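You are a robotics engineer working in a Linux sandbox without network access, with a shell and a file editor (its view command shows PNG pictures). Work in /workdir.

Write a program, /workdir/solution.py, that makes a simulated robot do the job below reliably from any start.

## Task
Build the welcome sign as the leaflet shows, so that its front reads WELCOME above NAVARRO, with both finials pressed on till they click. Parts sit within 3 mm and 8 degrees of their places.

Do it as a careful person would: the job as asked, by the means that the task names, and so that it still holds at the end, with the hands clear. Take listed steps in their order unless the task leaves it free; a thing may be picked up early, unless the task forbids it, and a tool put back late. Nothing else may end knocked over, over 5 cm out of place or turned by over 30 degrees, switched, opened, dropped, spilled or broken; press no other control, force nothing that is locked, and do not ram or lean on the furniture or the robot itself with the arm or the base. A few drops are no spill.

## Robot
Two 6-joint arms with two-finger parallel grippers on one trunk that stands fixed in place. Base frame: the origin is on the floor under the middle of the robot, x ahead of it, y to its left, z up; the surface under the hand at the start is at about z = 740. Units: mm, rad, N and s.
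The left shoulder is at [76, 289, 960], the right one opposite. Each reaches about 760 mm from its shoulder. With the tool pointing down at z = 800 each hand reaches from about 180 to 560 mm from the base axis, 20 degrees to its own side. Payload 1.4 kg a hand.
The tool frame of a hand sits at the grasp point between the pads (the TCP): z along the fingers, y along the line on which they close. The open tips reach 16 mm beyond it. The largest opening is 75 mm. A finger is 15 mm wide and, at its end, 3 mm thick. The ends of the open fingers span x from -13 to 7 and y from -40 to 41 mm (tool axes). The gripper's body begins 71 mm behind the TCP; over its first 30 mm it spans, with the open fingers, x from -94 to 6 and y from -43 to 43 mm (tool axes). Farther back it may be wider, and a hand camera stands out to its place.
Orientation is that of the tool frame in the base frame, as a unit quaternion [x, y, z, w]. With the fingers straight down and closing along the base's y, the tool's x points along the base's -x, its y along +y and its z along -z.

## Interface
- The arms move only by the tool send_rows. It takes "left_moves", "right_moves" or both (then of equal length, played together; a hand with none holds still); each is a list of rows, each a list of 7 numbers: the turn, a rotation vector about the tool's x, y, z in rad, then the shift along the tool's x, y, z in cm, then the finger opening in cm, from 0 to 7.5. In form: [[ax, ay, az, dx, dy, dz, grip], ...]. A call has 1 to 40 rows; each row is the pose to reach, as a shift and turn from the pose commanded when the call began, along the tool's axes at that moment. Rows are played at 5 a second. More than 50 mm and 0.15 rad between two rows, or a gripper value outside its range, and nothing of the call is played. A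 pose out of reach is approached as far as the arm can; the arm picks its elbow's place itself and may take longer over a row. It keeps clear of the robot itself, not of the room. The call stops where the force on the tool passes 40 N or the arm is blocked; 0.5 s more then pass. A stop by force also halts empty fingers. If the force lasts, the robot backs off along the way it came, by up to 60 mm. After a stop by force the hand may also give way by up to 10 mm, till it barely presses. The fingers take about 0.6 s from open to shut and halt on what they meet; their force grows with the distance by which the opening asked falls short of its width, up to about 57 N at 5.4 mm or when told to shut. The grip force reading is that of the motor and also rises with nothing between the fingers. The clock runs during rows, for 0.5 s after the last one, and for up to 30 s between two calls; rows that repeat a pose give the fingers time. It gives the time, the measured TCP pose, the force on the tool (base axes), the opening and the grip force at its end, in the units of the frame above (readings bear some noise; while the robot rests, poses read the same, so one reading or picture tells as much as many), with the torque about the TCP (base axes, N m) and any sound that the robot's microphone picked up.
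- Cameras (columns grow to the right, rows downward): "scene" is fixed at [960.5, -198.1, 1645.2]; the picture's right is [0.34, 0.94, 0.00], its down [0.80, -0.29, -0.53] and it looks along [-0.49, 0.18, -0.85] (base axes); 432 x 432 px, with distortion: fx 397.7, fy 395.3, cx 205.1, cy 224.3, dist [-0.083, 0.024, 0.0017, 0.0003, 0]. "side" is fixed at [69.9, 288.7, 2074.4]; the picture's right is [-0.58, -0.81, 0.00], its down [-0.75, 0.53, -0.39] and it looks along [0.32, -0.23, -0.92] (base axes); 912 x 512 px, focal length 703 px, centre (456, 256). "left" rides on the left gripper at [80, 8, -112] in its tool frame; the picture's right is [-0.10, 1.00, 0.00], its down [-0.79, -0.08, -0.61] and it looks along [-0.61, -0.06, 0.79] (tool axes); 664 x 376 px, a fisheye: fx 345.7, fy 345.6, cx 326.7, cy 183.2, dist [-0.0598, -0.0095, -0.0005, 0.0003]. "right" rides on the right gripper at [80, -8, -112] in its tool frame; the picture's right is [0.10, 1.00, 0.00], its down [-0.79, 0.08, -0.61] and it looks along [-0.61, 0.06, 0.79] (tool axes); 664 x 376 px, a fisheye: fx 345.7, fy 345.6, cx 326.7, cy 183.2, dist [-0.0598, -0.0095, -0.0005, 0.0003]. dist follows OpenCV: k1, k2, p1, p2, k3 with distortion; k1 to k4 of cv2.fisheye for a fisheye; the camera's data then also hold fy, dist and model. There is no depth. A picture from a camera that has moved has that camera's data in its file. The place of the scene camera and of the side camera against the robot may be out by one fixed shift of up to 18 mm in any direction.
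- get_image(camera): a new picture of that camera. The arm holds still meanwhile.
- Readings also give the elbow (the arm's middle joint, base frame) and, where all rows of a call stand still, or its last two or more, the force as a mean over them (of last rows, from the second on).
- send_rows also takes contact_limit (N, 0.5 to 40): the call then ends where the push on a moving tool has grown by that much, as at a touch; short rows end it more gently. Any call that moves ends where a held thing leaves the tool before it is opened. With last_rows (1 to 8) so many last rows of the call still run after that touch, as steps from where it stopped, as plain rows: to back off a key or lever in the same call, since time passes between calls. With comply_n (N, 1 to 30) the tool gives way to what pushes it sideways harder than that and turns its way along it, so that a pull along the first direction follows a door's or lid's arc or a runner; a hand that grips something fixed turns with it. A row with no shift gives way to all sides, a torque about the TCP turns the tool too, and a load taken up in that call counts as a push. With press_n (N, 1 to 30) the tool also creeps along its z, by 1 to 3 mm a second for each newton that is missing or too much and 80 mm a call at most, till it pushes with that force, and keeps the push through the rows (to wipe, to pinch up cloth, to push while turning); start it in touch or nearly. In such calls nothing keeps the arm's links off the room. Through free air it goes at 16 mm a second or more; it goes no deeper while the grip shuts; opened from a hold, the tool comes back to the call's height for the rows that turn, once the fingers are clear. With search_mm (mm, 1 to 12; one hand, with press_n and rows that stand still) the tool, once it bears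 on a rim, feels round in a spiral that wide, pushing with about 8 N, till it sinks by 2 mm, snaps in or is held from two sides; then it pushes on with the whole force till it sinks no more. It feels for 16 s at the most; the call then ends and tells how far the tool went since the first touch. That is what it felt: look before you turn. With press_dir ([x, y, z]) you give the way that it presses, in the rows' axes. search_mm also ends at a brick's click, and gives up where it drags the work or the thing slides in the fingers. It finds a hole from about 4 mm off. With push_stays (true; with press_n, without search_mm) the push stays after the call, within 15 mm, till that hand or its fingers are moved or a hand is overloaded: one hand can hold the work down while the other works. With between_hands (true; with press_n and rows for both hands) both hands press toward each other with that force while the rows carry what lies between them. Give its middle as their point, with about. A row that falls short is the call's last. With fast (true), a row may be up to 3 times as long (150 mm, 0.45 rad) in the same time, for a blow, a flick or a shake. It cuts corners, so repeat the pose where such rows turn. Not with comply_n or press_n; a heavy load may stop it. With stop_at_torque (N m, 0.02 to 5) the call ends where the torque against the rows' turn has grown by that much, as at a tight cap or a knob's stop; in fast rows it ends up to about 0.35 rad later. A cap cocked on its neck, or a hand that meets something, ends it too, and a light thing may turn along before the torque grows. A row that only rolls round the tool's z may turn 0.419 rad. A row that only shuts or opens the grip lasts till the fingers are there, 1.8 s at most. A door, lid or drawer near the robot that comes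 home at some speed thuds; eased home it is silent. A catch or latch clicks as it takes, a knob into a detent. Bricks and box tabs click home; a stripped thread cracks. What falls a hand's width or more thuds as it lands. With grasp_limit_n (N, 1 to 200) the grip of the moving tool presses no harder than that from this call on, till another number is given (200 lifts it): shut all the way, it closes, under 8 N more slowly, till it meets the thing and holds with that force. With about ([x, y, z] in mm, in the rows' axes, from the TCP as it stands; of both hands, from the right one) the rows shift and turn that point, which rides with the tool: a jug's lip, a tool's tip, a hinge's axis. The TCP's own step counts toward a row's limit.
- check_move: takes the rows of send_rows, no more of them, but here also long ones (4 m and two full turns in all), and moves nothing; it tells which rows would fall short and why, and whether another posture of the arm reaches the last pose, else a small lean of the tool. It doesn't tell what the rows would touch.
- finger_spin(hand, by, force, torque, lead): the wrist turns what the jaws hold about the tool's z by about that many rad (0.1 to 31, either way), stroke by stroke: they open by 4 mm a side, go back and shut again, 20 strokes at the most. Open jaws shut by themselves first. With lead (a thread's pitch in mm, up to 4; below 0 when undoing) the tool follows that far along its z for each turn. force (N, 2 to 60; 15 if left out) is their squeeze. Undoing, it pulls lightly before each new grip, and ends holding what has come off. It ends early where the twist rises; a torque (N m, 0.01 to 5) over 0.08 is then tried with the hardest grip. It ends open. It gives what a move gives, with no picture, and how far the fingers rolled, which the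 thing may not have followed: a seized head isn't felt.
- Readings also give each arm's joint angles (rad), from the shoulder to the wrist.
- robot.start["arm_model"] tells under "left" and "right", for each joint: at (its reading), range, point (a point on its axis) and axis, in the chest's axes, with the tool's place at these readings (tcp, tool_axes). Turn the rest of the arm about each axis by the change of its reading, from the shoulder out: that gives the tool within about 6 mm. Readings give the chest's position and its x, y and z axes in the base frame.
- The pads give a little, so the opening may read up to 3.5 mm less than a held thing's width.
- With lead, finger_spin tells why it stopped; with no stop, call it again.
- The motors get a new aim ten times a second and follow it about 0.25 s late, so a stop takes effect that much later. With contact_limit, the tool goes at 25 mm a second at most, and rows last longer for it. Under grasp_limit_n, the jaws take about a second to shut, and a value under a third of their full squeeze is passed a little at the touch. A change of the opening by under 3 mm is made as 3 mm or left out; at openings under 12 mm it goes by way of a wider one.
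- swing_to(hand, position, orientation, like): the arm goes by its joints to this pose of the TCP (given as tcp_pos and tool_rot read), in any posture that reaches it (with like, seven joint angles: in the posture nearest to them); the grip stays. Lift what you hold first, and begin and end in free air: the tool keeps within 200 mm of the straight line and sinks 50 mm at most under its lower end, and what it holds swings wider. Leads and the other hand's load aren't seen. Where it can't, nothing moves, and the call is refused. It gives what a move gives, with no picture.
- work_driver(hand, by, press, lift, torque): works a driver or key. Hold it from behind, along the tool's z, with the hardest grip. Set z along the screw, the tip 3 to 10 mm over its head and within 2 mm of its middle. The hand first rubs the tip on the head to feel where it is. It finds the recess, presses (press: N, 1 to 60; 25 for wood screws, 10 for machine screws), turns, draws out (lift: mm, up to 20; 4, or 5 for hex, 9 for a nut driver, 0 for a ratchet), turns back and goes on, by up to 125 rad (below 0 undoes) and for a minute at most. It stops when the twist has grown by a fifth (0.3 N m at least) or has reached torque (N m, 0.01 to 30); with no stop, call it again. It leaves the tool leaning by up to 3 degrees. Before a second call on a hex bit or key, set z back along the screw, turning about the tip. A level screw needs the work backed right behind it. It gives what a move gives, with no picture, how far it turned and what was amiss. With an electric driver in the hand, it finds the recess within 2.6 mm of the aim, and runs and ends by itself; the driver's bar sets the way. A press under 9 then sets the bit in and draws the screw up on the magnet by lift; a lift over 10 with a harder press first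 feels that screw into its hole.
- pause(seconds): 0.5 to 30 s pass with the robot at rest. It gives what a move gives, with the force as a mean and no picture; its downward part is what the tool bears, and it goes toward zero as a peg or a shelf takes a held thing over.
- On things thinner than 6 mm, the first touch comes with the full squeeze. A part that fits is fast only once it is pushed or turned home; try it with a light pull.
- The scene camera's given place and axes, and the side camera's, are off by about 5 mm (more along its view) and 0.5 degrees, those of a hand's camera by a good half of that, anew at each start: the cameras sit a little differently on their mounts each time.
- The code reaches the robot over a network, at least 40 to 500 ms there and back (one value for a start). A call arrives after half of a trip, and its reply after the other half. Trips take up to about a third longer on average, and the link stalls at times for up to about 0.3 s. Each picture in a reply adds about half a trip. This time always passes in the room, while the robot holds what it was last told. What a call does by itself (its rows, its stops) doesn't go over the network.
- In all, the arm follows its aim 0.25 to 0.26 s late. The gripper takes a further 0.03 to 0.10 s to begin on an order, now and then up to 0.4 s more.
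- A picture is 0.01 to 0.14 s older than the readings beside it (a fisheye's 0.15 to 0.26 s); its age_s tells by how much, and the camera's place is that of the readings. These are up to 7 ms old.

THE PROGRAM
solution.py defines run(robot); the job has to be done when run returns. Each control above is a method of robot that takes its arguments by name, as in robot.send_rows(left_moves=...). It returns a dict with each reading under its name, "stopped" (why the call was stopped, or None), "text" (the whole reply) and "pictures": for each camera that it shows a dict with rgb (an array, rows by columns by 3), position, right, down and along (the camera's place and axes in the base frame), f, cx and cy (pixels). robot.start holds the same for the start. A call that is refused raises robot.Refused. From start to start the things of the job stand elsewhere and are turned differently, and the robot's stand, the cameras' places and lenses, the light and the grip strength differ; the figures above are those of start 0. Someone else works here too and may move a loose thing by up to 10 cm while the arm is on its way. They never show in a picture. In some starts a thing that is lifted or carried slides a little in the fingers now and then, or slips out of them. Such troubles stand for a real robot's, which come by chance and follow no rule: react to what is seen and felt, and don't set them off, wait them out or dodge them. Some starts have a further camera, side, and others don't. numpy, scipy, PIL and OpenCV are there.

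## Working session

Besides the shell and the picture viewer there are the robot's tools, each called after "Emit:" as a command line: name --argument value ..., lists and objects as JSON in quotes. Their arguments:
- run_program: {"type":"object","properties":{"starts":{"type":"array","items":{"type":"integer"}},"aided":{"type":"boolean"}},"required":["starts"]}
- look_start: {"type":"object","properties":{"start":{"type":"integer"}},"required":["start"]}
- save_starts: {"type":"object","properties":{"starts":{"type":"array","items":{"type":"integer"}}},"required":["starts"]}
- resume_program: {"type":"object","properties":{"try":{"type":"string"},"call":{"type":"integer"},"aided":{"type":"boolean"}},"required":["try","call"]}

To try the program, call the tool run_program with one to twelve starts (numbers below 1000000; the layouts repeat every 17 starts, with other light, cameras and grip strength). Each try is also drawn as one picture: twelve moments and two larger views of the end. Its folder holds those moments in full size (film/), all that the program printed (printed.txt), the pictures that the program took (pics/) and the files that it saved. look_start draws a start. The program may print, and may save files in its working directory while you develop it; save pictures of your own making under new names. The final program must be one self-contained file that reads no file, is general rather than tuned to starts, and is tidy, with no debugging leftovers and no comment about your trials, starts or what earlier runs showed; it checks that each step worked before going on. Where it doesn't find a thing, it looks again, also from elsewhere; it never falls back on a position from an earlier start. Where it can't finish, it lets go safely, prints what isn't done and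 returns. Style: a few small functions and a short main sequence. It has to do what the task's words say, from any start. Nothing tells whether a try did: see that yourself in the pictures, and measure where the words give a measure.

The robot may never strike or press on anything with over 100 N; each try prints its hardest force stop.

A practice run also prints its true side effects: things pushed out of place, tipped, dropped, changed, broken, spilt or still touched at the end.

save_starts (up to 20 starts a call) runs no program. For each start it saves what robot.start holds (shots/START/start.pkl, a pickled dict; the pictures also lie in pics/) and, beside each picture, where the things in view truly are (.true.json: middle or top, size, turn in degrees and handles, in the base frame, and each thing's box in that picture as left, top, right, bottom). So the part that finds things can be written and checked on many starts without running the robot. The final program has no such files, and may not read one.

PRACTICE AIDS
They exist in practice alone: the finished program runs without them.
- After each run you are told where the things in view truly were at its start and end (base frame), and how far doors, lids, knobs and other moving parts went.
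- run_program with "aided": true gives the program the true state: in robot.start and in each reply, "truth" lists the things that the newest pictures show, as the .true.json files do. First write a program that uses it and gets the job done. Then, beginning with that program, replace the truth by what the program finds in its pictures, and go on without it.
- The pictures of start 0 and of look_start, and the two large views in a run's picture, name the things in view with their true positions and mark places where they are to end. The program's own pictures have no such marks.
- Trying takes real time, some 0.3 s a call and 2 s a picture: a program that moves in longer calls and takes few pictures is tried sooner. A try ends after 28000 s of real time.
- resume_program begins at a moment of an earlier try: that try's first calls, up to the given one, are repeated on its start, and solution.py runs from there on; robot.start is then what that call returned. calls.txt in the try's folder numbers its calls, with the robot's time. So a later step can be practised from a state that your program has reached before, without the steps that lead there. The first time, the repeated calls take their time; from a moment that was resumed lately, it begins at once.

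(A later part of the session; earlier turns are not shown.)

```bash
cd /workdir; cat src/30_vision.py src/33_read.py src/35_find.py
```

```text
# ---------------------------------------------------------------- pictures

def hand_hulls(opening):
    """Convex pieces, as points in the tool frame, that cover the gripper as its own camera sees it."""
    hulls = [list(itertools.product((-94, 9), np.linspace(-62, 62, 9), (-70, -105)))]
    for s in (-1, 1):
        rings = [[(x, s * (opening / 2 + y), z) for x in (back, 7) for y in (0, thick)] for z, back, thick in FINGER]
        hulls += [a + b for a, b in zip(rings, rings[1:])]
    return [np.array(hull, float) for hull in hulls]


def table_colour(rgb):
    """The colour of the green table in a camera's picture."""
    smooth = cv2.GaussianBlur(rgb.astype(np.float32), (0, 0), 2) + 1
    red, green = smooth[..., 0], smooth[..., 1]
    lit = green > 50
    greenest = np.percentile((red / green)[lit], 15)
    return np.median(smooth[lit & (red / green < greenest + 0.06)], axis=0)


class View:
    """A hand camera's picture, with the camera's pose and maps of the colours in it."""

    def __init__(self, picture, camera, table, mount, opening):
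        self.focal = np.array([picture["f"], picture["fy"]])
        self.middle, self.bend = np.array([picture["cx"], picture["cy"]]), np.array(picture["dist"])
        self.camera, self.tool = camera, camera @ inv(mount)
        self.rgb, self.balance = np.ascontiguousarray(picture["rgb"], np.uint8), np.float32([0.81, 1, 0.835] / table)
        red, green, blue = cv2.split(cv2.GaussianBlur(self.rgb * self.balance, (0, 0), 0.8) + 0.06)
        warm, cold = np.log(red / green), np.log(blue / green)
        neutral = ramp(warm, -0.13, -0.07) * ramp(warm, 0.16, 0.10) * ramp(cold, -0.3, -0.2)
        brass = ramp(cold, -0.42, -0.55) * ramp(warm, 0.5, 0.4) * ramp(warm, -0.1, 0.0)
        colours = (neutral, ramp(warm, 0.15, 0.27), ramp(warm, 0.0, 0.08) * ramp(cold, -0.1, -0.2),
                   brass, ramp(warm, -0.07, -0.13) * (1 - brass), ramp(green, 0.75, 0.55))
        self.colours = [np.uint8(255 * colour) for colour in colours]
        self.lens = self.lens_mask()
        self.clear = self.lens.copy()
        for hull in hand_hulls(opening):
            corners = cv2.convexHull(np.int32(self.project(apply(self.tool, hull)).round()))
            cv2.fillConvexPoly(self.clear, corners, 0)
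        self.clear = cv2.erode(self.clear, np.ones((3, 3)))

    def lens_mask(self):
        """Where the fisheye's circle holds a picture."""
        inside = np.zeros(self.rgb.shape[:2], np.uint8)
        cv2.circle(inside, tuple(int(c) for c in self.middle), int(0.93 * self.focal[0]), 255, -1)
        inside[:4], inside[-4:], inside[:, :4], inside[:, -4:] = 0, 0, 0, 0
        return inside

    @property
    def eye(self):
        return self.camera[:3, 3]

    def project(self, points):
        x, y, z = np.moveaxis((points - self.eye) @ self.camera[:3, :3], -1, 0)
        radius = np.hypot(x, y) + 1e-9
        angle = np.minimum(np.arctan2(radius, z), 1.45)
        scale = angle * np.polyval([*self.bend[::-1], 1], angle * angle) / radius
        return np.stack([x * scale, y * scale], -1) * self.focal + self.middle

    def light(self, pixels):
        """The picture at these pixels, balanced so that the table has the same colour in every camera."""
        return sample(self.rgb, pixels, cv2.INTER_CUBIC) * 255 * self.balance

    def shows(self, points):
        """Which of the points lie in the picture and clear of the gripper."""
        return sample(self.clear, self.project(np.reshape(points, (1, -1, 3))))[0] > 0.99

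    def pixels_at(self, height):
        """Where the places of the table's map, raised by a height, lie in the picture."""
        coarse = self.project(plane(shift(z=TABLE + height), MAP_X[::2] + CELL / 2, MAP_Y[::2] + CELL / 2))
        return cv2.resize(np.float32(coarse), (len(MAP_X), len(MAP_Y)))


def sample(image, pixels, smooth=cv2.INTER_LINEAR):
    """The image's values, from 0 to 1, at pixels given as an array of shape (n, m, 2)."""
    return cv2.remap(image, np.float32(pixels), None, smooth) / np.float32(255)


def plane(M, xs, ys):
    """The grid of points xs by ys in a pose's x-y plane."""
    return apply(M, np.stack([*np.meshgrid(xs, ys), np.zeros((len(ys), len(xs)))], -1))


# ---------------------------------------------------------------- fitting a shape's edges

STEP = 0.5
SWEEPS = np.kron(np.eye(6), np.linspace(-3.5, 3.5, 30)[:, None])


class Scan:
    """How strongly a view shows an edge along the normal of each visible edge sample of a shape."""

    def __init__(self, view, shape, where, others, reach):
        rows = shape.edges(apply(inv(where), view.eye))
        points = apply(where, rows[:, :3])
        pixels = view.project(points)
        clear = view.lens if isinstance(shape, Fingers) else view.clear
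        seen = (sample(clear, pixels[None])[0] > 0.99) & ~blocked(points, view.eye, [Part(shape, where), *others])
        for part in (part for part in others if part.host and shape.holes):
            seen &= (rows[:, 9] != HOLE) | (distances(points, part) > 3)
        rows, self.points, self.pixels = rows[seen], points[seen], pixels[seen]
        self.count = len(rows)
        if not self.count:
            return
        along, inward = (view.project(self.points + 0.1 * rows[:, i:i + 3] @ where[:3, :3].T) - self.pixels for i in (3, 6))
        along = unit(along)
        self.normals = along[:, ::-1] * [1, -1]
        self.normals *= np.where((self.normals * inward).sum(1) > 0, -1, 1)[:, None]
        self.offsets = np.arange(-reach - 3, reach + 3.01, STEP)
        across = self.pixels[:, None] + self.offsets[:, None] * self.normals[:, None]
        profile = sum(view.light(across + k * along[:, None]) for k in (-1, 0, 1)) / 3
        inside = np.zeros(across.shape[:2], np.float32)
        for colour in np.unique(rows[:, 10]).astype(int):
            inside[rows[:, 10] == colour] = sample(view.colours[colour], across[rows[:, 10] == colour])
        inside = np.maximum(inside, 0.8 * ramp(profile.max(-1), 0.2, 0.1))
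        self.lit = profile.max((1, 2)) > 0.25
        drop = profile[:, 4:-8] - profile[:, 8:-4]
        self.slope = np.where(rows[:, 9:10] == HOLE, np.maximum(drop[..., 0], 0), np.linalg.norm(drop, axis=-1))
        fitting = np.maximum(inside[:, :-12], inside[:, 2:-10])
        fitting = np.where(rows[:, 9:10] == CREASE, np.minimum(fitting, inside[:, 10:-2]), fitting)
        level = np.minimum(profile[:, 4:-8].max(-1), profile[:, 8:-4].max(-1))
        self.strength = fitting * self.slope / (self.slope + 0.04 + 0.08 * level)
        self.offsets = self.offsets[6:-6]
        arms = self.points - apply(where, middle_of(shape))
        moves = [np.eye(3)[i] for i in range(3)] + [np.radians(np.cross(np.eye(3)[i], arms)) for i in range(3)]
        self.gain = np.stack([((view.project(self.points + 0.1 * m) - self.pixels) * self.normals).sum(1) * 10
                              for m in moves], 1)

    def peaks(self):
        """Each sample's best edge: its offset in pixels and its strength."""
        before, at, after = self.slope[:, :-2], self.slope[:, 1:-1], self.slope[:, 2:]
        worth = self.strength[:, 1:-1] * ((at >= before) & (at > after))
        best = (worth * np.exp(-0.7 * (self.offsets[1:-1] / self.offsets[-1]) ** 2)).argmax(1)
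        i = np.arange(self.count)
        a, b, c = before[i, best], at[i, best], after[i, best]
        finer = np.clip(0.5 * (a - c) / np.minimum(a - 2 * b + c, -1e-9), -1, 1)
        return self.offsets[best + 1] + finer * STEP, worth[i, best]


def moved(where, shape, step):
    """The pose after a step along and about the base frame's axes through the shape's middle."""
    middle = apply(where, middle_of(shape))
    return shift(*middle) @ nudge(step) @ shift(*-middle) @ where


class Fit:
    """The pose at which a shape's edges lie best on those in the views.

    doubt holds the standard deviations of the guess, along and about the given axes. share tells
    how many of the visible edge samples were met, and count how many there are.
    """

    def __init__(self, views, shape, guess, doubt, others=(), axes=np.eye(3), search=True):
        self.shape, self.others, self.pose = shape, others, guess
        self.views = views
        self.spread = np.kron(np.eye(2), axes) * np.array(doubt, float)
        self.state, self.share, self.count = np.zeros(6), 0.0, 0
        if search:
            self.search(guess)
        for _ in range(5):
            if self.refine(guess, 3.5) < 0.5:
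                break
        self.refine(guess, 2.0)

    def scans(self, reach):
        return [s for s in (Scan(v, self.shape, self.pose, self.others, reach) for v in self.views) if s.count]

    def search(self, guess):
        """Tries many poses within the doubt, ever closer around the best ones."""
        dice = np.random.default_rng(0)
        for width, reach in ((1.0, 24), (0.4, 10)):
            scans = self.scans(reach)
            if not scans:
                return
            gain = np.vstack([s.gain for s in scans]) @ self.spread
            strength = np.vstack([s.strength for s in scans])
            telling = (gain @ inv(gain.T @ gain + 10 * np.eye(6)) * gain).sum(1)
            weight = (telling / telling.sum() + 1 / len(gain)) / 2
            tries = dice.normal(size=(700, 6)) * width
            for blur in (3, 2, 1.5, 1):
                soft = np.pad(cv2.GaussianBlur(np.float32(strength), (13, 1), blur), ((0, 0), (1, 1)))
                column = np.clip(np.rint((tries @ gain.T + reach) / STEP).astype(int) + 1, 0, soft.shape[1] - 1)
                worth = soft[np.arange(len(soft)), column] @ weight - 0.004 * ((self.state + tries) ** 2).sum(1)
                best = tries[np.argsort(-worth)[:14]]
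                near = np.repeat(best, 22, 0) + dice.normal(size=(308, 6)) * 0.1 * width * blur
                tries = np.vstack([best, near, best[0] + SWEEPS * width])
            self.state = self.state + best[0]
            self.pose = moved(guess, self.shape, self.spread @ self.state)

    def refine(self, guess, reach):
        """Moves the edges onto the nearest ones seen; returns how many pixels they went."""
        scans = self.scans(reach)
        self.count = sum(s.lit.sum() for s in scans)
        if not self.count:
            return 0
        gain = np.vstack([s.gain for s in scans]) @ self.spread
        offset, strength = np.hstack([s.peaks() for s in scans])
        change = np.zeros(6)
        for width in np.geomspace(reach / 2, reach / 4, 5):
            weight = ramp(strength, 0.15, 0.6) / (1 + ((offset - gain @ change) / width) ** 2) ** 2
            change = np.linalg.solve(gain.T @ (gain * weight[:, None]) + np.eye(6), gain.T @ (weight * offset) - self.state)
        self.state = self.state + change
        self.pose = moved(guess, self.shape, self.spread @ self.state)
        met = (strength > 0.3) & (np.abs(offset - gain @ change) < 0.8)
        self.share = met[np.hstack([s.lit for s in scans])].mean()
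        return np.abs(gain @ change).max()

    def good(self, share=0.55, count=25):
        return self.share >= share and self.count >= count
# ---------------------------------------------------------------- reading a block's letter

GLYPHS = {  # width and height in mm, and strokes as x-y digit pairs on a grid from 0 to 8
    "A": (19, 22, "004880 2262"), "C": (19, 21, "827150301103051738587786"), "E": (16, 21, "80000888 0474"),
    "L": (15, 21, "080080"), "M": (18, 18, "0008418880"), "N": (16, 22, "00088088"),
    "O": (18, 19, "50718385775838170503113050"), "R": (17, 22, "00086887856303 4380"),
    "V": (19, 22, "084088"), "W": (20, 16, "0820476088")}
FACES = ((shift(0, -8, 29) @ turn(x=90), 1.0), (shift(0, 0, 46), 0.43))
FLIPS = (np.eye(4), turn(z=180), shift(z=46) @ turn(x=180), shift(z=46) @ turn(y=180))


def glyph(letter, size):
    """The letter as a dark-on-white picture of 27 by 29 pixels of a millimetre."""
    width, height, strokes = GLYPHS[letter]
    picture = np.full((29 * 4, 27 * 4), 255, np.uint8)
    for stroke in strokes.split():
        points = (np.array(list(stroke), float).reshape(-1, 2) / 8 - 0.5) * [width, -height] * size
        cv2.polylines(picture, [np.int32(points * 4 + [54, 58])], False, 0, 14, cv2.LINE_AA)
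    return cv2.GaussianBlur(np.float32(cv2.resize(picture, (27, 29), interpolation=cv2.INTER_AREA)), (0, 0), 1.0)


TEMPLATES = {letter: [glyph(letter, size) for size in (0.92, 1.0, 1.08)] for letter in GLYPHS}


def letter_scores(view, where, others=()):
    """How well each letter matches the front and top of a block at this pose; above 0 speaks for it."""
    scores = np.zeros(len(GLYPHS))
    for face, scale in FACES:
        grid = plane(where @ face, np.arange(-15, 16) * scale, np.arange(16, -17, -1) * scale)
        pixels = view.project(grid)
        detail = np.linalg.det([pixels[16, 17] - pixels[16, 16], pixels[17, 16] - pixels[16, 16]])
        inner = grid[5:-5:2, 5:-5:2].reshape(-1, 3)
        seen = (view.shows(inner) & ~blocked(inner, view.eye, others)).mean()
        if detail > 0.1 and seen > 0.9:
            picture = view.light(pixels).mean(-1)
            picture = np.minimum(picture / (cv2.blur(cv2.dilate(picture, np.ones((7, 7))), (7, 7)) + 0.02), 0.92)
            match = [max(cv2.matchTemplate(picture, t, cv2.TM_CCOEFF_NORMED).max() for t in sizes) for sizes in TEMPLATES.values()]
            scores += (np.array(match) * ramp(picture[5:-5, 5:-5].std(), 0.02, 0.05) - 0.5) * min(detail, 1)
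    return scores
# ---------------------------------------------------------------- finding parts on the table

CELL = 2.0
MAP_X, MAP_Y = np.arange(132, 900, CELL), np.arange(-680, 680, CELL)


def column_map(views, colour, heights):
    """For each place on the table, how many of the views show this colour at all the heights above it."""
    total, seen = np.zeros((2, len(MAP_Y), len(MAP_X)), np.float32)
    for view in views:
        pixels = [view.pixels_at(height) for height in heights]
        clear = np.min([sample(view.clear, p) for p in pixels], axis=0)
        near = ramp(np.hypot(*np.meshgrid(MAP_X - view.eye[0], MAP_Y - view.eye[1])), 650, 350)
        total += clear * near * np.min([sample(view.colours[colour], p) for p in pixels], axis=0)
        seen += clear * near
    return np.float32((total + 0.003) / (seen + 0.01))


def footprints(chart, size, yaws, least):
    """Poses on the table where the chart shows a rectangle of this size, the clearest first."""
    radius = int(np.hypot(*size) / 2 / CELL) + 4
    x, y = np.meshgrid(*[np.arange(-radius, radius + 1) * CELL] * 2)
    scores = []
    for yaw in np.radians(yaws):
        beyond = np.maximum(np.abs(x * np.cos(yaw) + y * np.sin(yaw)) - size[0] / 2,
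                            np.abs(y * np.cos(yaw) - x * np.sin(yaw)) - size[1] / 2)
        inside, ring = ramp(beyond, 0.5, -1.5), (beyond > 1) & (beyond < 6)
        scores.append(cv2.filter2D(chart, -1, np.float32(inside / inside.sum() - 0.8 * ring / ring.sum())))
    best, which = np.max(scores, axis=0), np.argmax(scores, axis=0)
    rows, columns = np.nonzero((best > least) & (best == cv2.dilate(best, np.ones((7, 7)))))
    order = np.argsort(-best[rows, columns])
    return [shift(MAP_X[c], MAP_Y[r], TABLE) @ turn(z=yaws[which[r, c]]) for r, c in zip(rows[order], columns[order])]


def find_base(view, doubt, others=()):
    """The fit of the sign's base wherever the view shows it, or None."""
    spots = footprints(column_map([view], WOOD, [26]), (344, 116), np.arange(-140, -39, 3), 0.25)
    fits = [Fit([view], BASE, spot @ shift(z=26), doubt, others) for spot in spots[:4]]
    return max((f for f in fits if f.good(0.5, 120)), key=lambda f: f.share * f.count, default=None)


def best_views(views, shape, where):
    """The views that show most of a part at this pose, the best first."""
    points = apply(where, shape.points)
    shown = {view: view.shows(points).mean() for view in views}
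    return sorted((view for view in views if shown[view] > 0.65),
                  key=lambda view: np.linalg.norm(view.eye - points.mean(0)) / shown[view] ** 4)


def read_block(fits):
    """The block that these fits show, turned so that its letter reads right, with each letter's score."""
    first = fits[0].pose
    turns = [min(FLIPS, key=lambda flip: np.linalg.norm(step_of(inv(first) @ fit.pose @ flip))) for fit in fits]
    scores = np.array([sum(letter_scores(fit.views[0], fit.pose @ t @ flip, fit.others) for fit, t in zip(fits, turns))
                       for flip in FLIPS])
    best = scores.max(1).argmax()
    return Part(BLOCK, first @ FLIPS[best], scores[best])


def part_at(views, shape, guesses, others):
    """The part that the views show near one of the guesses, or None. A fallen one has to show clearly."""
    fallen = tilt(guesses[0]) > 45
    doubt = (5, 5, 0.5, 0.4, 0.4, 3 if shape in (RAIL, HOLDER) else 10)
    least = {POST: 0.62, FINIAL: 0.5}.get(shape, 0.75 if fallen else 0.58)
    fits = [Fit([view], shape, guess, doubt, others) for guess in guesses for view in best_views(views, shape, guess)[:3]]
    fits = sorted((fit for fit in fits if fit.good(least)), key=lambda fit: -fit.share)
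    if len(fits) > fallen:
        part = read_block(fits) if shape is BLOCK else Part(shape, fits[0].pose)
        return part if shape is not BLOCK or part.scores.max() > (-0.05 if fallen else 0.15) else None


FORWARD, BACKWARD, SIDEWAYS = turn(x=90), turn(x=-90), turn(y=90)
LOOKS = (  # how parts stand or lie on the table: the colour and heights to look for, its outline, and its turns
    (RAIL, WOOD, [21], (344, 32), [np.eye(4)]), (HOLDER, PALE, [23], (140, 70), [np.eye(4)]),
    (BLOCK, WHITE, [10, 25, 40], (34, 20), [np.eye(4)]), (FINIAL, BRASS, [8, 29], (22, 22), [np.eye(4)]),
    (POST, WOOD, [28, 54, 80], (26, 26), [turn(z=yaw) for yaw in (0, 30, 60)]),
    (BLOCK, WHITE, [4, 14], (32, 46), [FORWARD]), (BLOCK, WHITE, [6, 28], (46, 18), [SIDEWAYS]),
    (FINIAL, BRASS, [8, 16], (22, 36), [FORWARD, BACKWARD]), (POST, WOOD, [6, 20], (24, 82), [FORWARD, BACKWARD]))
STOCK = {RAIL: 1, HOLDER: 1, BLOCK: 14, POST: 2, FINIAL: 2}


def lacking(parts, shape):
    return sum(part.shape is shape for part in parts) < STOCK[shape]


def guesses_for(views, parts, area, shape, colour, heights, size, facings):
    """Groups of poses at which the views may show a part of this shape."""
    for holder in (part for part in parts if part.shape is HOLDER and shape is POST):
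        yield from ([holder.pose @ shift(x, 0, 24 - TENON)] for x in (-35, 35))
    chart = column_map(views, colour, heights) * area
    for plank in (part for part in parts if part.shape in (BASE, RAIL) and colour == WOOD):
        chart[distances(plane(shift(z=plank.middle[2]), MAP_X, MAP_Y), plank) < 3] = 0
    for spot in footprints(chart, size, np.arange(-180, 0, 3 if shape is RAIL else 10), 0.25)[:2 * STOCK[shape] + 4]:
        yield [spot @ resting(shape, facing) for facing in facings]


def find_parts(views, parts, area):
    """Adds to the list of parts the lacking ones that the views show within an area of the table."""
    def vacant(part):
        foot = [*part.middle[:2], part.pose[2, 3] + 22 if part.shape is POST else part.middle[2]]
        return all(distances(np.array([part.middle, foot]), other).min() > 3 for other in parts)

    for shape, *look in LOOKS:
        for guesses in guesses_for(views, parts, area, shape, *look) if lacking(parts, shape) else ():
            if lacking(parts, shape) and vacant(Part(shape, guesses[0])):
                part = part_at(views, shape, guesses, list(parts))
                if part and vacant(part):
                    parts.append(part)
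                    log("found", part, part.pose)


def gone(view, part, others):
    """Whether the view shows that a part is not where it is thought to be."""
    body = part.shape.solids[0]
    points = apply(part.pose, skin(body.centre, body.half * 0.6, 8))
    seen = view.shows(points) & ~blocked(points, view.eye, others)
    if seen.mean() < 0.7 or np.linalg.norm(part.middle - view.eye) > 330:
        return False
    return sample(view.colours[body.colour], view.project(points[None, seen])).mean() < 0.3
```

```bash
cd /workdir; cat src/40_arm.py src/45_calibrate.py src/50_scene.py
```

```text
# ---------------------------------------------------------------- the arms

OPEN = 75.0
STIFFNESS = np.array([80, 80, 80, 10, 10, 10])  # N m for each rad by which a joint is commanded past where it stands
STICTION = np.array([0.4, 0.55, -0.55, 1, 1, 1])  # degrees of shaking that free the joints of their friction
ERROR_DOUBT = np.array([0.7, 1, 1.5, 2.5, 2, 2] + [0.4, 0.4] + [10, 6, 4] + [1, 1, 1, 0.4, 0.4, 0.4])
NO_FORCE = np.zeros(3)


def camera_of(picture):
    axes = np.array([picture["right"], picture["down"], picture["along"]]).T
    return pose(Rotation.from_matrix(axes).as_matrix(), picture["position"])


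def from_robot(tools, mount):
    """The room that the hand and its camera have to the robot's stand and shoulders."""
    x, y, z = np.moveaxis((tools @ mount)[..., :3, 3], -1, 0)
    from_stand = np.hypot(np.maximum(x - 160, 0), np.maximum(z - 843, 0)) - 30
    return np.min([from_stand, np.hypot(x - 60, np.abs(y) - 300) - 110, tools[..., 0, 3] - 192], axis=0)


def eased(count):
    share = np.arange(1, count + 1) / count
    return share * share * (3 - 2 * share)


def row_count(start, goal, pace):
    step = step_of(inv(start) @ goal)
    return int(1.5 * max(np.linalg.norm(step[:3]) / pace, np.linalg.norm(step[3:]) / min(pace / 2, 7))) + 1


class Arm:
    """One arm with its camera. All its poses are true ones, corrected by the calibration."""

    def __init__(self, robot, name, side):
        self.robot, self.name, self.side = robot, name, side
        self.error, self.droop, self.strain, self.heard = np.zeros(len(ERROR_DOUBT)), np.zeros(6), 0, ""
        self.note(robot.start)
        picture = robot.start["pictures"][name]
        self.given_mount = self.mount = inv(self.read) @ camera_of(picture)
        self.table = table_colour(picture["rgb"])
        self.command, self.goal, self.grip, self.held = self.read, self.pose, OPEN, None
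        self.rest = aim((280, 420 * side, 955), 0, 5)

    def note(self, reply):
        self.reply = reply
        self.read = pose(Rotation.from_quat(reply[self.name + "_tool_rot"]).as_matrix(), reply[self.name + "_tcp_pos"])
        self.pose = self.corrected(self.read, self.error)
        self.opening = reply[self.name + "_gripper_width"]
        self.heard += str(reply.get("heard", ""))

    @staticmethod
    def joint_error(q, error):
        """Offsets of the joints and their sag under the arm's weight."""
        return error[:6] + [0, error[6] * np.sin(np.radians(q[1])), 0, error[7] * np.sin(np.radians(q[1:4].sum())), 0, 0]

    def corrected(self, read, error):
        q = inverse(self.side, read)
        true = forward(self.side, q + self.joint_error(q, error)) @ inv(forward(self.side, q)) @ read
        return shift(*error[8:11]) @ true @ nudge(error[11:])

    def true_joints(self, goals):
        return inverse(self.side, shift(*-self.error[8:11]) @ goals @ inv(nudge(self.error[11:])))

    def joints(self, goal):
        """The joints' readings with the tool at the goal, or as near as they allow."""
        q = self.true_joints(goal)
        return np.clip(q - self.joint_error(q, self.error), JOINT_LOW - 1.5, JOINT_HIGH + 1.5)

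    def tool_at(self, q):
        return self.corrected(forward(self.side, q), self.error)

    def leeway(self, goals):
        """Degrees that the nearest joint has left to its limit; below 0 a goal is out of reach or too near the robot."""
        q = self.true_joints(goals) - self.error[:6]
        apart = np.minimum(from_robot(forward(self.side, q), self.given_mount), from_robot(goals, self.mount) + 8)
        return np.minimum(np.minimum(q - JOINT_LOW, JOINT_HIGH - q).min(-1), apart - 2)

    def give(self, q, force, lever=NO_FORCE):
        """Degrees by which the soft joints give when the tool pushes with a force (N) at a lever from the TCP."""
        here = forward(self.side, q)
        moves = [forward(self.side, q + np.degrees(1e-4) * joint) @ inv(here) for joint in np.eye(6)]
        point = here[:3, 3] + lever
        return np.degrees([(apply(move, point) - point) @ force / 0.1 for move in moves] / STIFFNESS)

    def look(self):
        picture = self.robot.get_image(camera=self.name)["pictures"][self.name]
        read = camera_of(picture) @ inv(self.given_mount)
        view = View(picture, self.corrected(read, self.error) @ self.mount, self.table, self.mount, self.opening)
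        view.read, self.read, self.pose = read, read, view.tool
        return view

    def anchor(self):
        """Commands the arm outright, in free air, since rows count from the last commanded pose."""
        self.note(self.robot.swing_to(hand=self.name, position=self.command[:3, 3].tolist(),
                                      orientation=Rotation.from_matrix(self.command[:3, :3]).as_quat().tolist()))

    def play(self, angles):
        """Plays joint angles, one set a row."""
        self.strain = 0
        commands = in_small_steps(self.command, [forward(self.side, q + self.droop) for q in angles])
        for first in range(0, len(commands), 40):
            steps = [step_of(inv(self.command) @ command) for command in commands[first:first + 40]]
            rows = [[*np.radians(s[3:]).tolist(), *(s[:3] / 10).tolist(), float(self.grip) / 10] for s in steps]
            self.note(self.robot.send_rows(**{self.name + "_moves": rows}))
            self.command = commands[first:first + 40][-1]
            if self.reply["stopped"] or "out of reach" in self.reply["text"]:
                short, self.command = np.linalg.norm((self.command - self.read)[:3, 3]), self.read
                if self.reply["stopped"] or short > 12:
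                    self.goal = self.pose
                    raise Trouble(self.reply["stopped"] or f"the {self.name} arm fell short of its goal")

    def move(self, goal, pace=40.0):
        """Moves the tool along a straight line, by about pace mm a row at most."""
        angles = [self.joints(blend(self.goal, goal, share)) for share in eased(row_count(self.goal, goal, pace))]
        self.goal = goal
        self.play(angles + angles[-1:])

    def feel(self, *steps, lever=NO_FORCE, shake=0.7, calm=10):
        """Goes through steps of (goal, force, rows), shaking the joints so that friction bends neither way nor force."""
        angles, start, strain = [], self.goal, self.strain
        for goal, force, count in steps:
            give = self.give(self.joints(goal), force, lever)
            angles += [self.joints(blend(start, goal, t)) + strain + (give - strain) * t for t in np.arange(1, count + 1) / count]
            start, strain = goal, give
        sizes = np.r_[np.full(len(angles), shake), np.linspace(shake, 0, calm + 1)]
        angles, self.goal = angles + angles[-1:] * (calm + 1), start
        self.play([q + STICTION * size * (-1) ** (i // 2) for i, (q, size) in enumerate(zip(angles, sizes))])
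        self.strain = strain

    def settle(self, goal):
        """Brings the tool to a goal in free air as exactly as can be, and learns how far the arm droops there."""
        for _ in range(3):
            self.feel((goal, NO_FORCE, row_count(self.goal, goal, 12)))
            log("   settled", goal[:3, 3] - self.pose[:3, 3], self.droop)
            self.droop = np.clip(self.droop + 0.65 * (self.joints(goal) - inverse(self.side, self.read)), -2.5, 2.5)
            if np.linalg.norm(goal[:3, 3] - self.pose[:3, 3]) < 2.5:
                return

        self.grip = opening
        self.play([self.joints(self.goal)] * 4)


def in_small_steps(start, commands):
    """The commands with rows put in wherever a step would be too long for one."""
    rows = []
    for command in commands:
        step = step_of(inv(start) @ command)
        count = int(max(np.linalg.norm(step[:3]) / 48, np.linalg.norm(step[3:]) / 8)) + 1
        rows += [blend(start, command, (i + 1) / count) for i in range(count)]
        start = command
    return rows
# ---------------------------------------------------------------- calibration

UNCALIBRATED = (10, 9, 9, 2.2, 2.2, 2.5)
HIGH = 935.0


def looking_at(arm, point, yaw, lean, distance):
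    """The tool pose from which the camera sees the point clear of the fingers."""
    tool = aim((0, 0, 0), yaw, lean)
    return shift(*(point - apply(tool @ arm.mount, np.array([0, -0.25, 0.97]) * distance))) @ tool


def first_sight_of_base(arm):
    for x, y, yaw, lean in ((440, 120, -10, 22), (330, 80, -10, 8), (400, 160, -25, 12), (330, 0, 0, 15)):
        arm.move(aim((x, y * arm.side, HIGH + 25), yaw * arm.side, lean))
        view = arm.look()
        fit = find_base(view, UNCALIBRATED)
        if fit:
            return view, fit.pose
    raise Trouble("the sign's base was not found")


def varied_outlooks(arm, view, base, count):
    """Tool poses that show the whole base, in postures as unlike as can be, in a handy order."""
    outline = apply(base, BASE.edges(np.array([0, 0, 200]))[::4, :3])
    goals = []
    for yaw, lean, along, across, far in np.random.default_rng(0).uniform((-75, -5, -80, -50, 200), (35, 45, 80, 50, 390), (900, 5)):
        goal = looking_at(arm, apply(base, [along, across, 0]), yaw * arm.side, lean, far)
        if goal[2, 3] > HIGH - 20 and goal[1, 3] * arm.side > -60 and goal[0, 3] < base[0, 3] + 40 and arm.leeway(goal) > 4:
            if view.shows(apply(view.tool @ inv(goal), outline)).mean() > 0.88:
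                goals.append(goal)
    angles = inverse(arm.side, np.array([view.tool] + goals))
    apart = np.linalg.norm(angles[:, None] - angles, axis=-1)
    chosen, tour = [0], [0]
    for _ in goals[:count]:
        chosen.append(apart[chosen].min(0).argmax())
    while len(tour) < len(chosen):
        tour.append(min(set(chosen) - set(tour), key=lambda i: apart[tour[-1], i]))
    return [goals[i - 1] for i in tour[1:]]


def calibration_views(arm):
    """Views of the base from many sides, each with the base's pose in it."""
    view, base = first_sight_of_base(arm)
    sights = []
    for goal in varied_outlooks(arm, view, base, 10):
        arm.move(goal)
        view = arm.look()
        fit = Fit([view], BASE, base, UNCALIBRATED)
        fit = fit if fit.good(0.78, 200) else find_base(view, UNCALIBRATED)
        if fit and fit.good(0.7, 200):
            sights.append((view, base := fit.pose))
    arm.move(arm.rest)
    return sights


def calibrate_mount(arm, views):
    """Finds where the camera sits against the fingers."""
    fits = [(view, Fit([view], Fingers(), view.tool, (4, 4, 4, 0, 0, 0))) for view in views]
    shifts = [(inv(view.tool) @ fit.pose)[:3, 3] for view, fit in fits if fit.good(0.6)]
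    if shifts:
        arm.mount = shift(*-np.median(shifts, axis=0)) @ arm.mount


def calibrate(arms):
    """Finds the errors of both arms' joints and returns the pose of the base."""
    for arm in arms:
        arm.anchor()
        arm.move(arm.rest)
    for _ in range(3):
        sights = [calibration_views(arm) for arm in arms]
        if min(map(len, sights)) < 5:
            continue
        for arm, seen in zip(arms, sights):
            calibrate_mount(arm, [view for view, _ in seen])
        first = sights[0][0][1]
        doubt = np.r_[ERROR_DOUBT, ERROR_DOUBT]

        def base_at(x):
            return shift(x[-3], x[-2], TABLE + 26) @ turn(z=x[-1])

        def misfits(x):
            return np.array([step_of(inv(base_at(x) @ inv(base) @ view.camera @ inv(arm.mount)) @ arm.corrected(view.read, error))
                             for arm, seen, error in zip(arms, sights, np.split(x[:-3], 2)) for view, base in seen])

        x = np.r_[0 * doubt, first[:2, 3], heading(first)]
        for loss in ("linear", "soft_l1"):
            x = least_squares(lambda x: np.r_[(misfits(x) / [1, 1, 1, 0.2, 0.2, 0.2]).ravel(), x[:-3] / doubt],
                              x, loss=loss, f_scale=1.5, diff_step=None, x_scale=np.r_[doubt, 3, 3, 1], max_nfev=8).x
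        log("calibration", len(sights[0]), len(sights[1]), np.median(np.abs(misfits(x)), 0), np.abs(misfits(x)).max(0), x[:6], x[17:23])
        if np.percentile(np.linalg.norm(misfits(x)[:, :3], axis=1), 80) < 3:
            for arm, error in zip(arms, np.split(x[:-3], 2)):
                arm.error = error
                arm.note(arm.reply)
                arm.goal = arm.corrected(arm.command, error)
            return base_at(x)
    raise Trouble("the arms could not be calibrated on the sign's base")
# ---------------------------------------------------------------- the scene

ROWS = "NAVARRO", "WELCOME"


@functools.lru_cache(maxsize=None)
def hand_points(opening):
    """Points on the fingers and the gripper's body, in the tool frame."""
    z, back, thick = np.array(FINGER[::-1]).T
    rings = [(x, side * (opening / 2 + y), at) for at in (16, 8, 0, -8, -16, -26, -38, -50, -62)
             for x in np.linspace(min(np.interp(at, z, back), -11), 6.5, 4)
             for y in (0, np.interp(at, z, thick)) for side in (-1, 1)]
    return np.vstack([rings, skin(np.array([-44, 0, -110]), np.array([53, 50, 41]), 18)])


CAMERA_POINTS = skin(np.array([0, 2, -9]), np.array([20, 19, 16]), 12)


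def on_map(chart, points):
    """A map's values under the points."""
    return chart[np.clip(np.int32((points[..., 1] - MAP_Y[0]) / CELL), 0, len(MAP_Y) - 1),
                 np.clip(np.int32((points[..., 0] - MAP_X[0]) / CELL), 0, len(MAP_X) - 1)]


def depth_in(mask):
    """How far each place lies inside the mask, in mm; below 0 outside it."""
    inside, outside = (cv2.distanceTransform(np.uint8(m), cv2.DIST_L2, 5) for m in (mask, ~mask))
    return np.clip(inside - outside, -200, 200) * CELL


class Scene:
    """The arms, the table and the parts on it."""

    def __init__(self, arms, base):
        self.arms, self.base = arms, Part(BASE, base)
        self.parts, self.last_seen, self.tried = [self.base], None, []
        self.from_edge = self.from_leaflet = None

    def chart(self, views):
        """Maps the table's top, and the leaflet that stands on it."""
        green = cv2.morphologyEx(np.uint8(column_map(views, GREEN, [0]) > 0.5), cv2.MORPH_OPEN, np.ones((5, 5)))
        outline = max(cv2.findContours(green, cv2.RETR_EXTERNAL, cv2.CHAIN_APPROX_SIMPLE)[0], key=cv2.contourArea)
        table = cv2.fillConvexPoly(np.zeros_like(green), cv2.convexHull(outline), 1) > 0
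        paper = table & (green == 0) & (cv2.blur(column_map(views, WHITE, [0]), (31, 31)) > 0.2)
        self.from_edge = depth_in(table)
        self.from_leaflet = -depth_in(cv2.morphologyEx(np.uint8(paper), cv2.MORPH_OPEN, np.ones((35, 35))) > 0)

    def all(self, shape):
        return [part for part in self.parts if part.shape is shape]

    def others(self, *parts):
        return [part for part in self.parts if part not in parts]

    def incomplete(self):
        return [shape.name for shape in STOCK if shape is not HOLDER and lacking(self.parts, shape)]

    def name_letters(self):
        """Shares out the sign's letters among the blocks so that their scores agree best."""
        blocks, letters = self.all(BLOCK), "".join(ROWS)
        scores = [[block.scores[list(GLYPHS).index(letter)] for letter in letters] for block in blocks]
        for block, letter in zip(*linear_sum_assignment(np.reshape(scores, (-1, len(letters))), maximize=True)):
            blocks[block].letter = letters[letter]

    def forget(self, part):
        log("lost", part, part.pose)
        self.last_seen = part.middle
        for other in self.parts:
            if other.host is part:
                other.put(other.pose)
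        self.parts.remove(part)

    def review(self, view):
        """Forgets the loose parts that are gone from their places."""
        for part in self.others(self.base):
            if not part.host and gone(view, part, self.others(part)):
                self.forget(part)

    def room(self, points, ignore=()):
        """How far the nearest of the points is from the table, the leaflet and the parts."""
        height = points[:, 2] - TABLE
        room = height.min()
        if self.from_leaflet is not None:
            room = min(room, (on_map(self.from_leaflet, points) + 0.25 * height).min())
        low, high = points.min(0) - 30, points.max(0) + 30
        for part in self.others(*ignore):
            reach = np.linalg.norm(part.shape.solids[0].half) + 40
            if (low - reach < part.middle).all() and (part.middle < high + reach).all():
                room = min(room, distances(points, part).min())
        return room

    def room_for_hand(self, arm, tool, opening, ignore=()):
        points = np.vstack([hand_points(round(opening)), apply(arm.mount, CAMERA_POINTS)])
        if arm.held:
            points, ignore = np.vstack([points, apply(arm.held.local, arm.held.shape.points)]), (*ignore, arm.held)
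        return self.room(apply(tool, points), ignore)


def way_over(arm, goal, height):
    """Joint angles, row by row, that take the tool up to a height, across, and down to the goal."""
    stops = [arm.goal, *(shift(z=max(height - M[2, 3], 0)) @ M for M in (arm.goal, goal)), goal]
    corners = np.array([arm.joints(stop) for stop in stops])
    lengths = [max(np.linalg.norm(a[:3, 3] - b[:3, 3]) / pace, np.abs(qa - qb).max() / 7) + 1e-3
               for a, b, qa, qb, pace in zip(stops, stops[1:], corners, corners[1:], (25, 42, 25))]
    along = eased(int(1.5 * sum(lengths)) + 1) * sum(lengths)
    return np.array([np.interp(along, np.cumsum([0] + lengths), joint) for joint in corners.T]).T


def travel(scene, arm, goal):
    """Takes the hand to a pose by the lowest way that clears everything, with the other hand at rest."""
    for other in scene.arms:
        if other is not arm and goal is not arm.rest and other.goal is not other.rest:
            travel(scene, other, other.rest)
    opening = arm.opening if arm.held else max(arm.opening, arm.grip)
    ends = [(M[:3, 3], scene.room_for_hand(arm, M, opening) - 3) for M in (arm.goal, goal)]
    best = (-np.inf, None)
    for height in np.arange(min(arm.goal[2, 3], goal[2, 3]), 1060, 25):
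        angles = way_over(arm, goal, height)
        tools = [arm.tool_at(q) for q in np.vstack([angles, (angles[1:] + angles[:-1]) / 2])]
        spare = min(scene.room_for_hand(arm, tool, opening)
                    - min(20, *(room + 0.4 * np.linalg.norm(tool[:3, 3] - end) for end, room in ends)) for tool in tools)
        best = max(best, (spare, angles), key=lambda option: option[0])
        if spare >= 0:
            break
    arm.goal = goal
    arm.play([*best[1], best[1][-1]])


def bearing(arm, point):
    """The direction of a point from the arm's shoulder, in degrees."""
    return np.degrees(np.arctan2(point[1] - 300 * arm.side, point[0] - 60))


def outlook(scene, arm, point, swerve=0.0):
    """A tool pose from which the camera looks down on a point as steeply as it can, or None."""
    yaw = bearing(arm, point) + swerve
    for height, lean in itertools.product((HIGH - 20, HIGH + 20), range(-22, 45, 4)):
        near, far = (looking_at(arm, point, yaw, lean, distance)[2, 3] for distance in (0, 1))
        goal = looking_at(arm, point, yaw, lean, (height - near) / (far - near))
        if arm.leeway(goal) > 5 and scene.room_for_hand(arm, goal, OPEN) > 20:
            return goal


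def look_at(scene, arm, points, swerve=0.0):
    """Views of these points, with the fingers wide open."""
    views, arm.grip = [], OPEN
    for point in points:
        goal = outlook(scene, arm, np.array([max(point[0], 270), point[1], TABLE]), swerve * DICE.uniform(-1, 1))
        if goal is not None:
            travel(scene, arm, goal)
            views.append(arm.look())
    return views


def look_everywhere(scene, scatter):
    grid = np.array([(350, -190, 0), (350, -50, 0), (330, 130, 0), (210, 110, 0), (210, -50, 0), (210, -190, 0), (20, -120, 0)])
    return [view for arm in scene.arms for view in look_at(
        scene, arm, apply(scene.base.pose, (grid + DICE.uniform(-scatter, scatter, grid.shape)) * [-arm.side, 1, 0]), scatter / 2)]


def look_around(scene, point):
    arm = scene.arms[int(point[1] < 0)]
    return look_at(scene, arm, point + np.array([(0, 0, 0), (-50, 80, 0), (70, 0, 0), (-50, -80, 0)]), 20)


def locate_base(scene, views):
    others = scene.others(scene.base)
    for view in best_views(views, BASE, scene.base.pose)[:3]:
        fit = Fit([view], BASE, scene.base.pose, (5, 5, 2, 0.4, 0.4, 2), others)
        fit = fit if fit.good(0.65, 120) else find_base(view, (5, 5, 2, 0.4, 0.4, 2), others)
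        if fit and fit.good(0.65, 120):
            return scene.base.put(level(fit.pose, TABLE + 26))


def survey(scene):
    """Looks for the parts whose places are not known, until all are found."""
    for attempt in range(5):
        if not scene.incomplete():
            return scene.name_letters()
        near = attempt == 0 and scene.last_seen is not None
        views = look_around(scene, scene.last_seen) if near else look_everywhere(scene, 15 * attempt)
        if scene.from_edge is None:
            scene.chart(views)
        locate_base(scene, views)
        for view in views:
            scene.review(view)
        find_parts(views, scene.parts, np.float32((scene.from_edge > 0) & (scene.from_leaflet > -10) & (MAP_X < 840)))
    if scene.incomplete():
        raise Stuck("could not find every " + " and ".join(scene.incomplete()))
    scene.name_letters()
```

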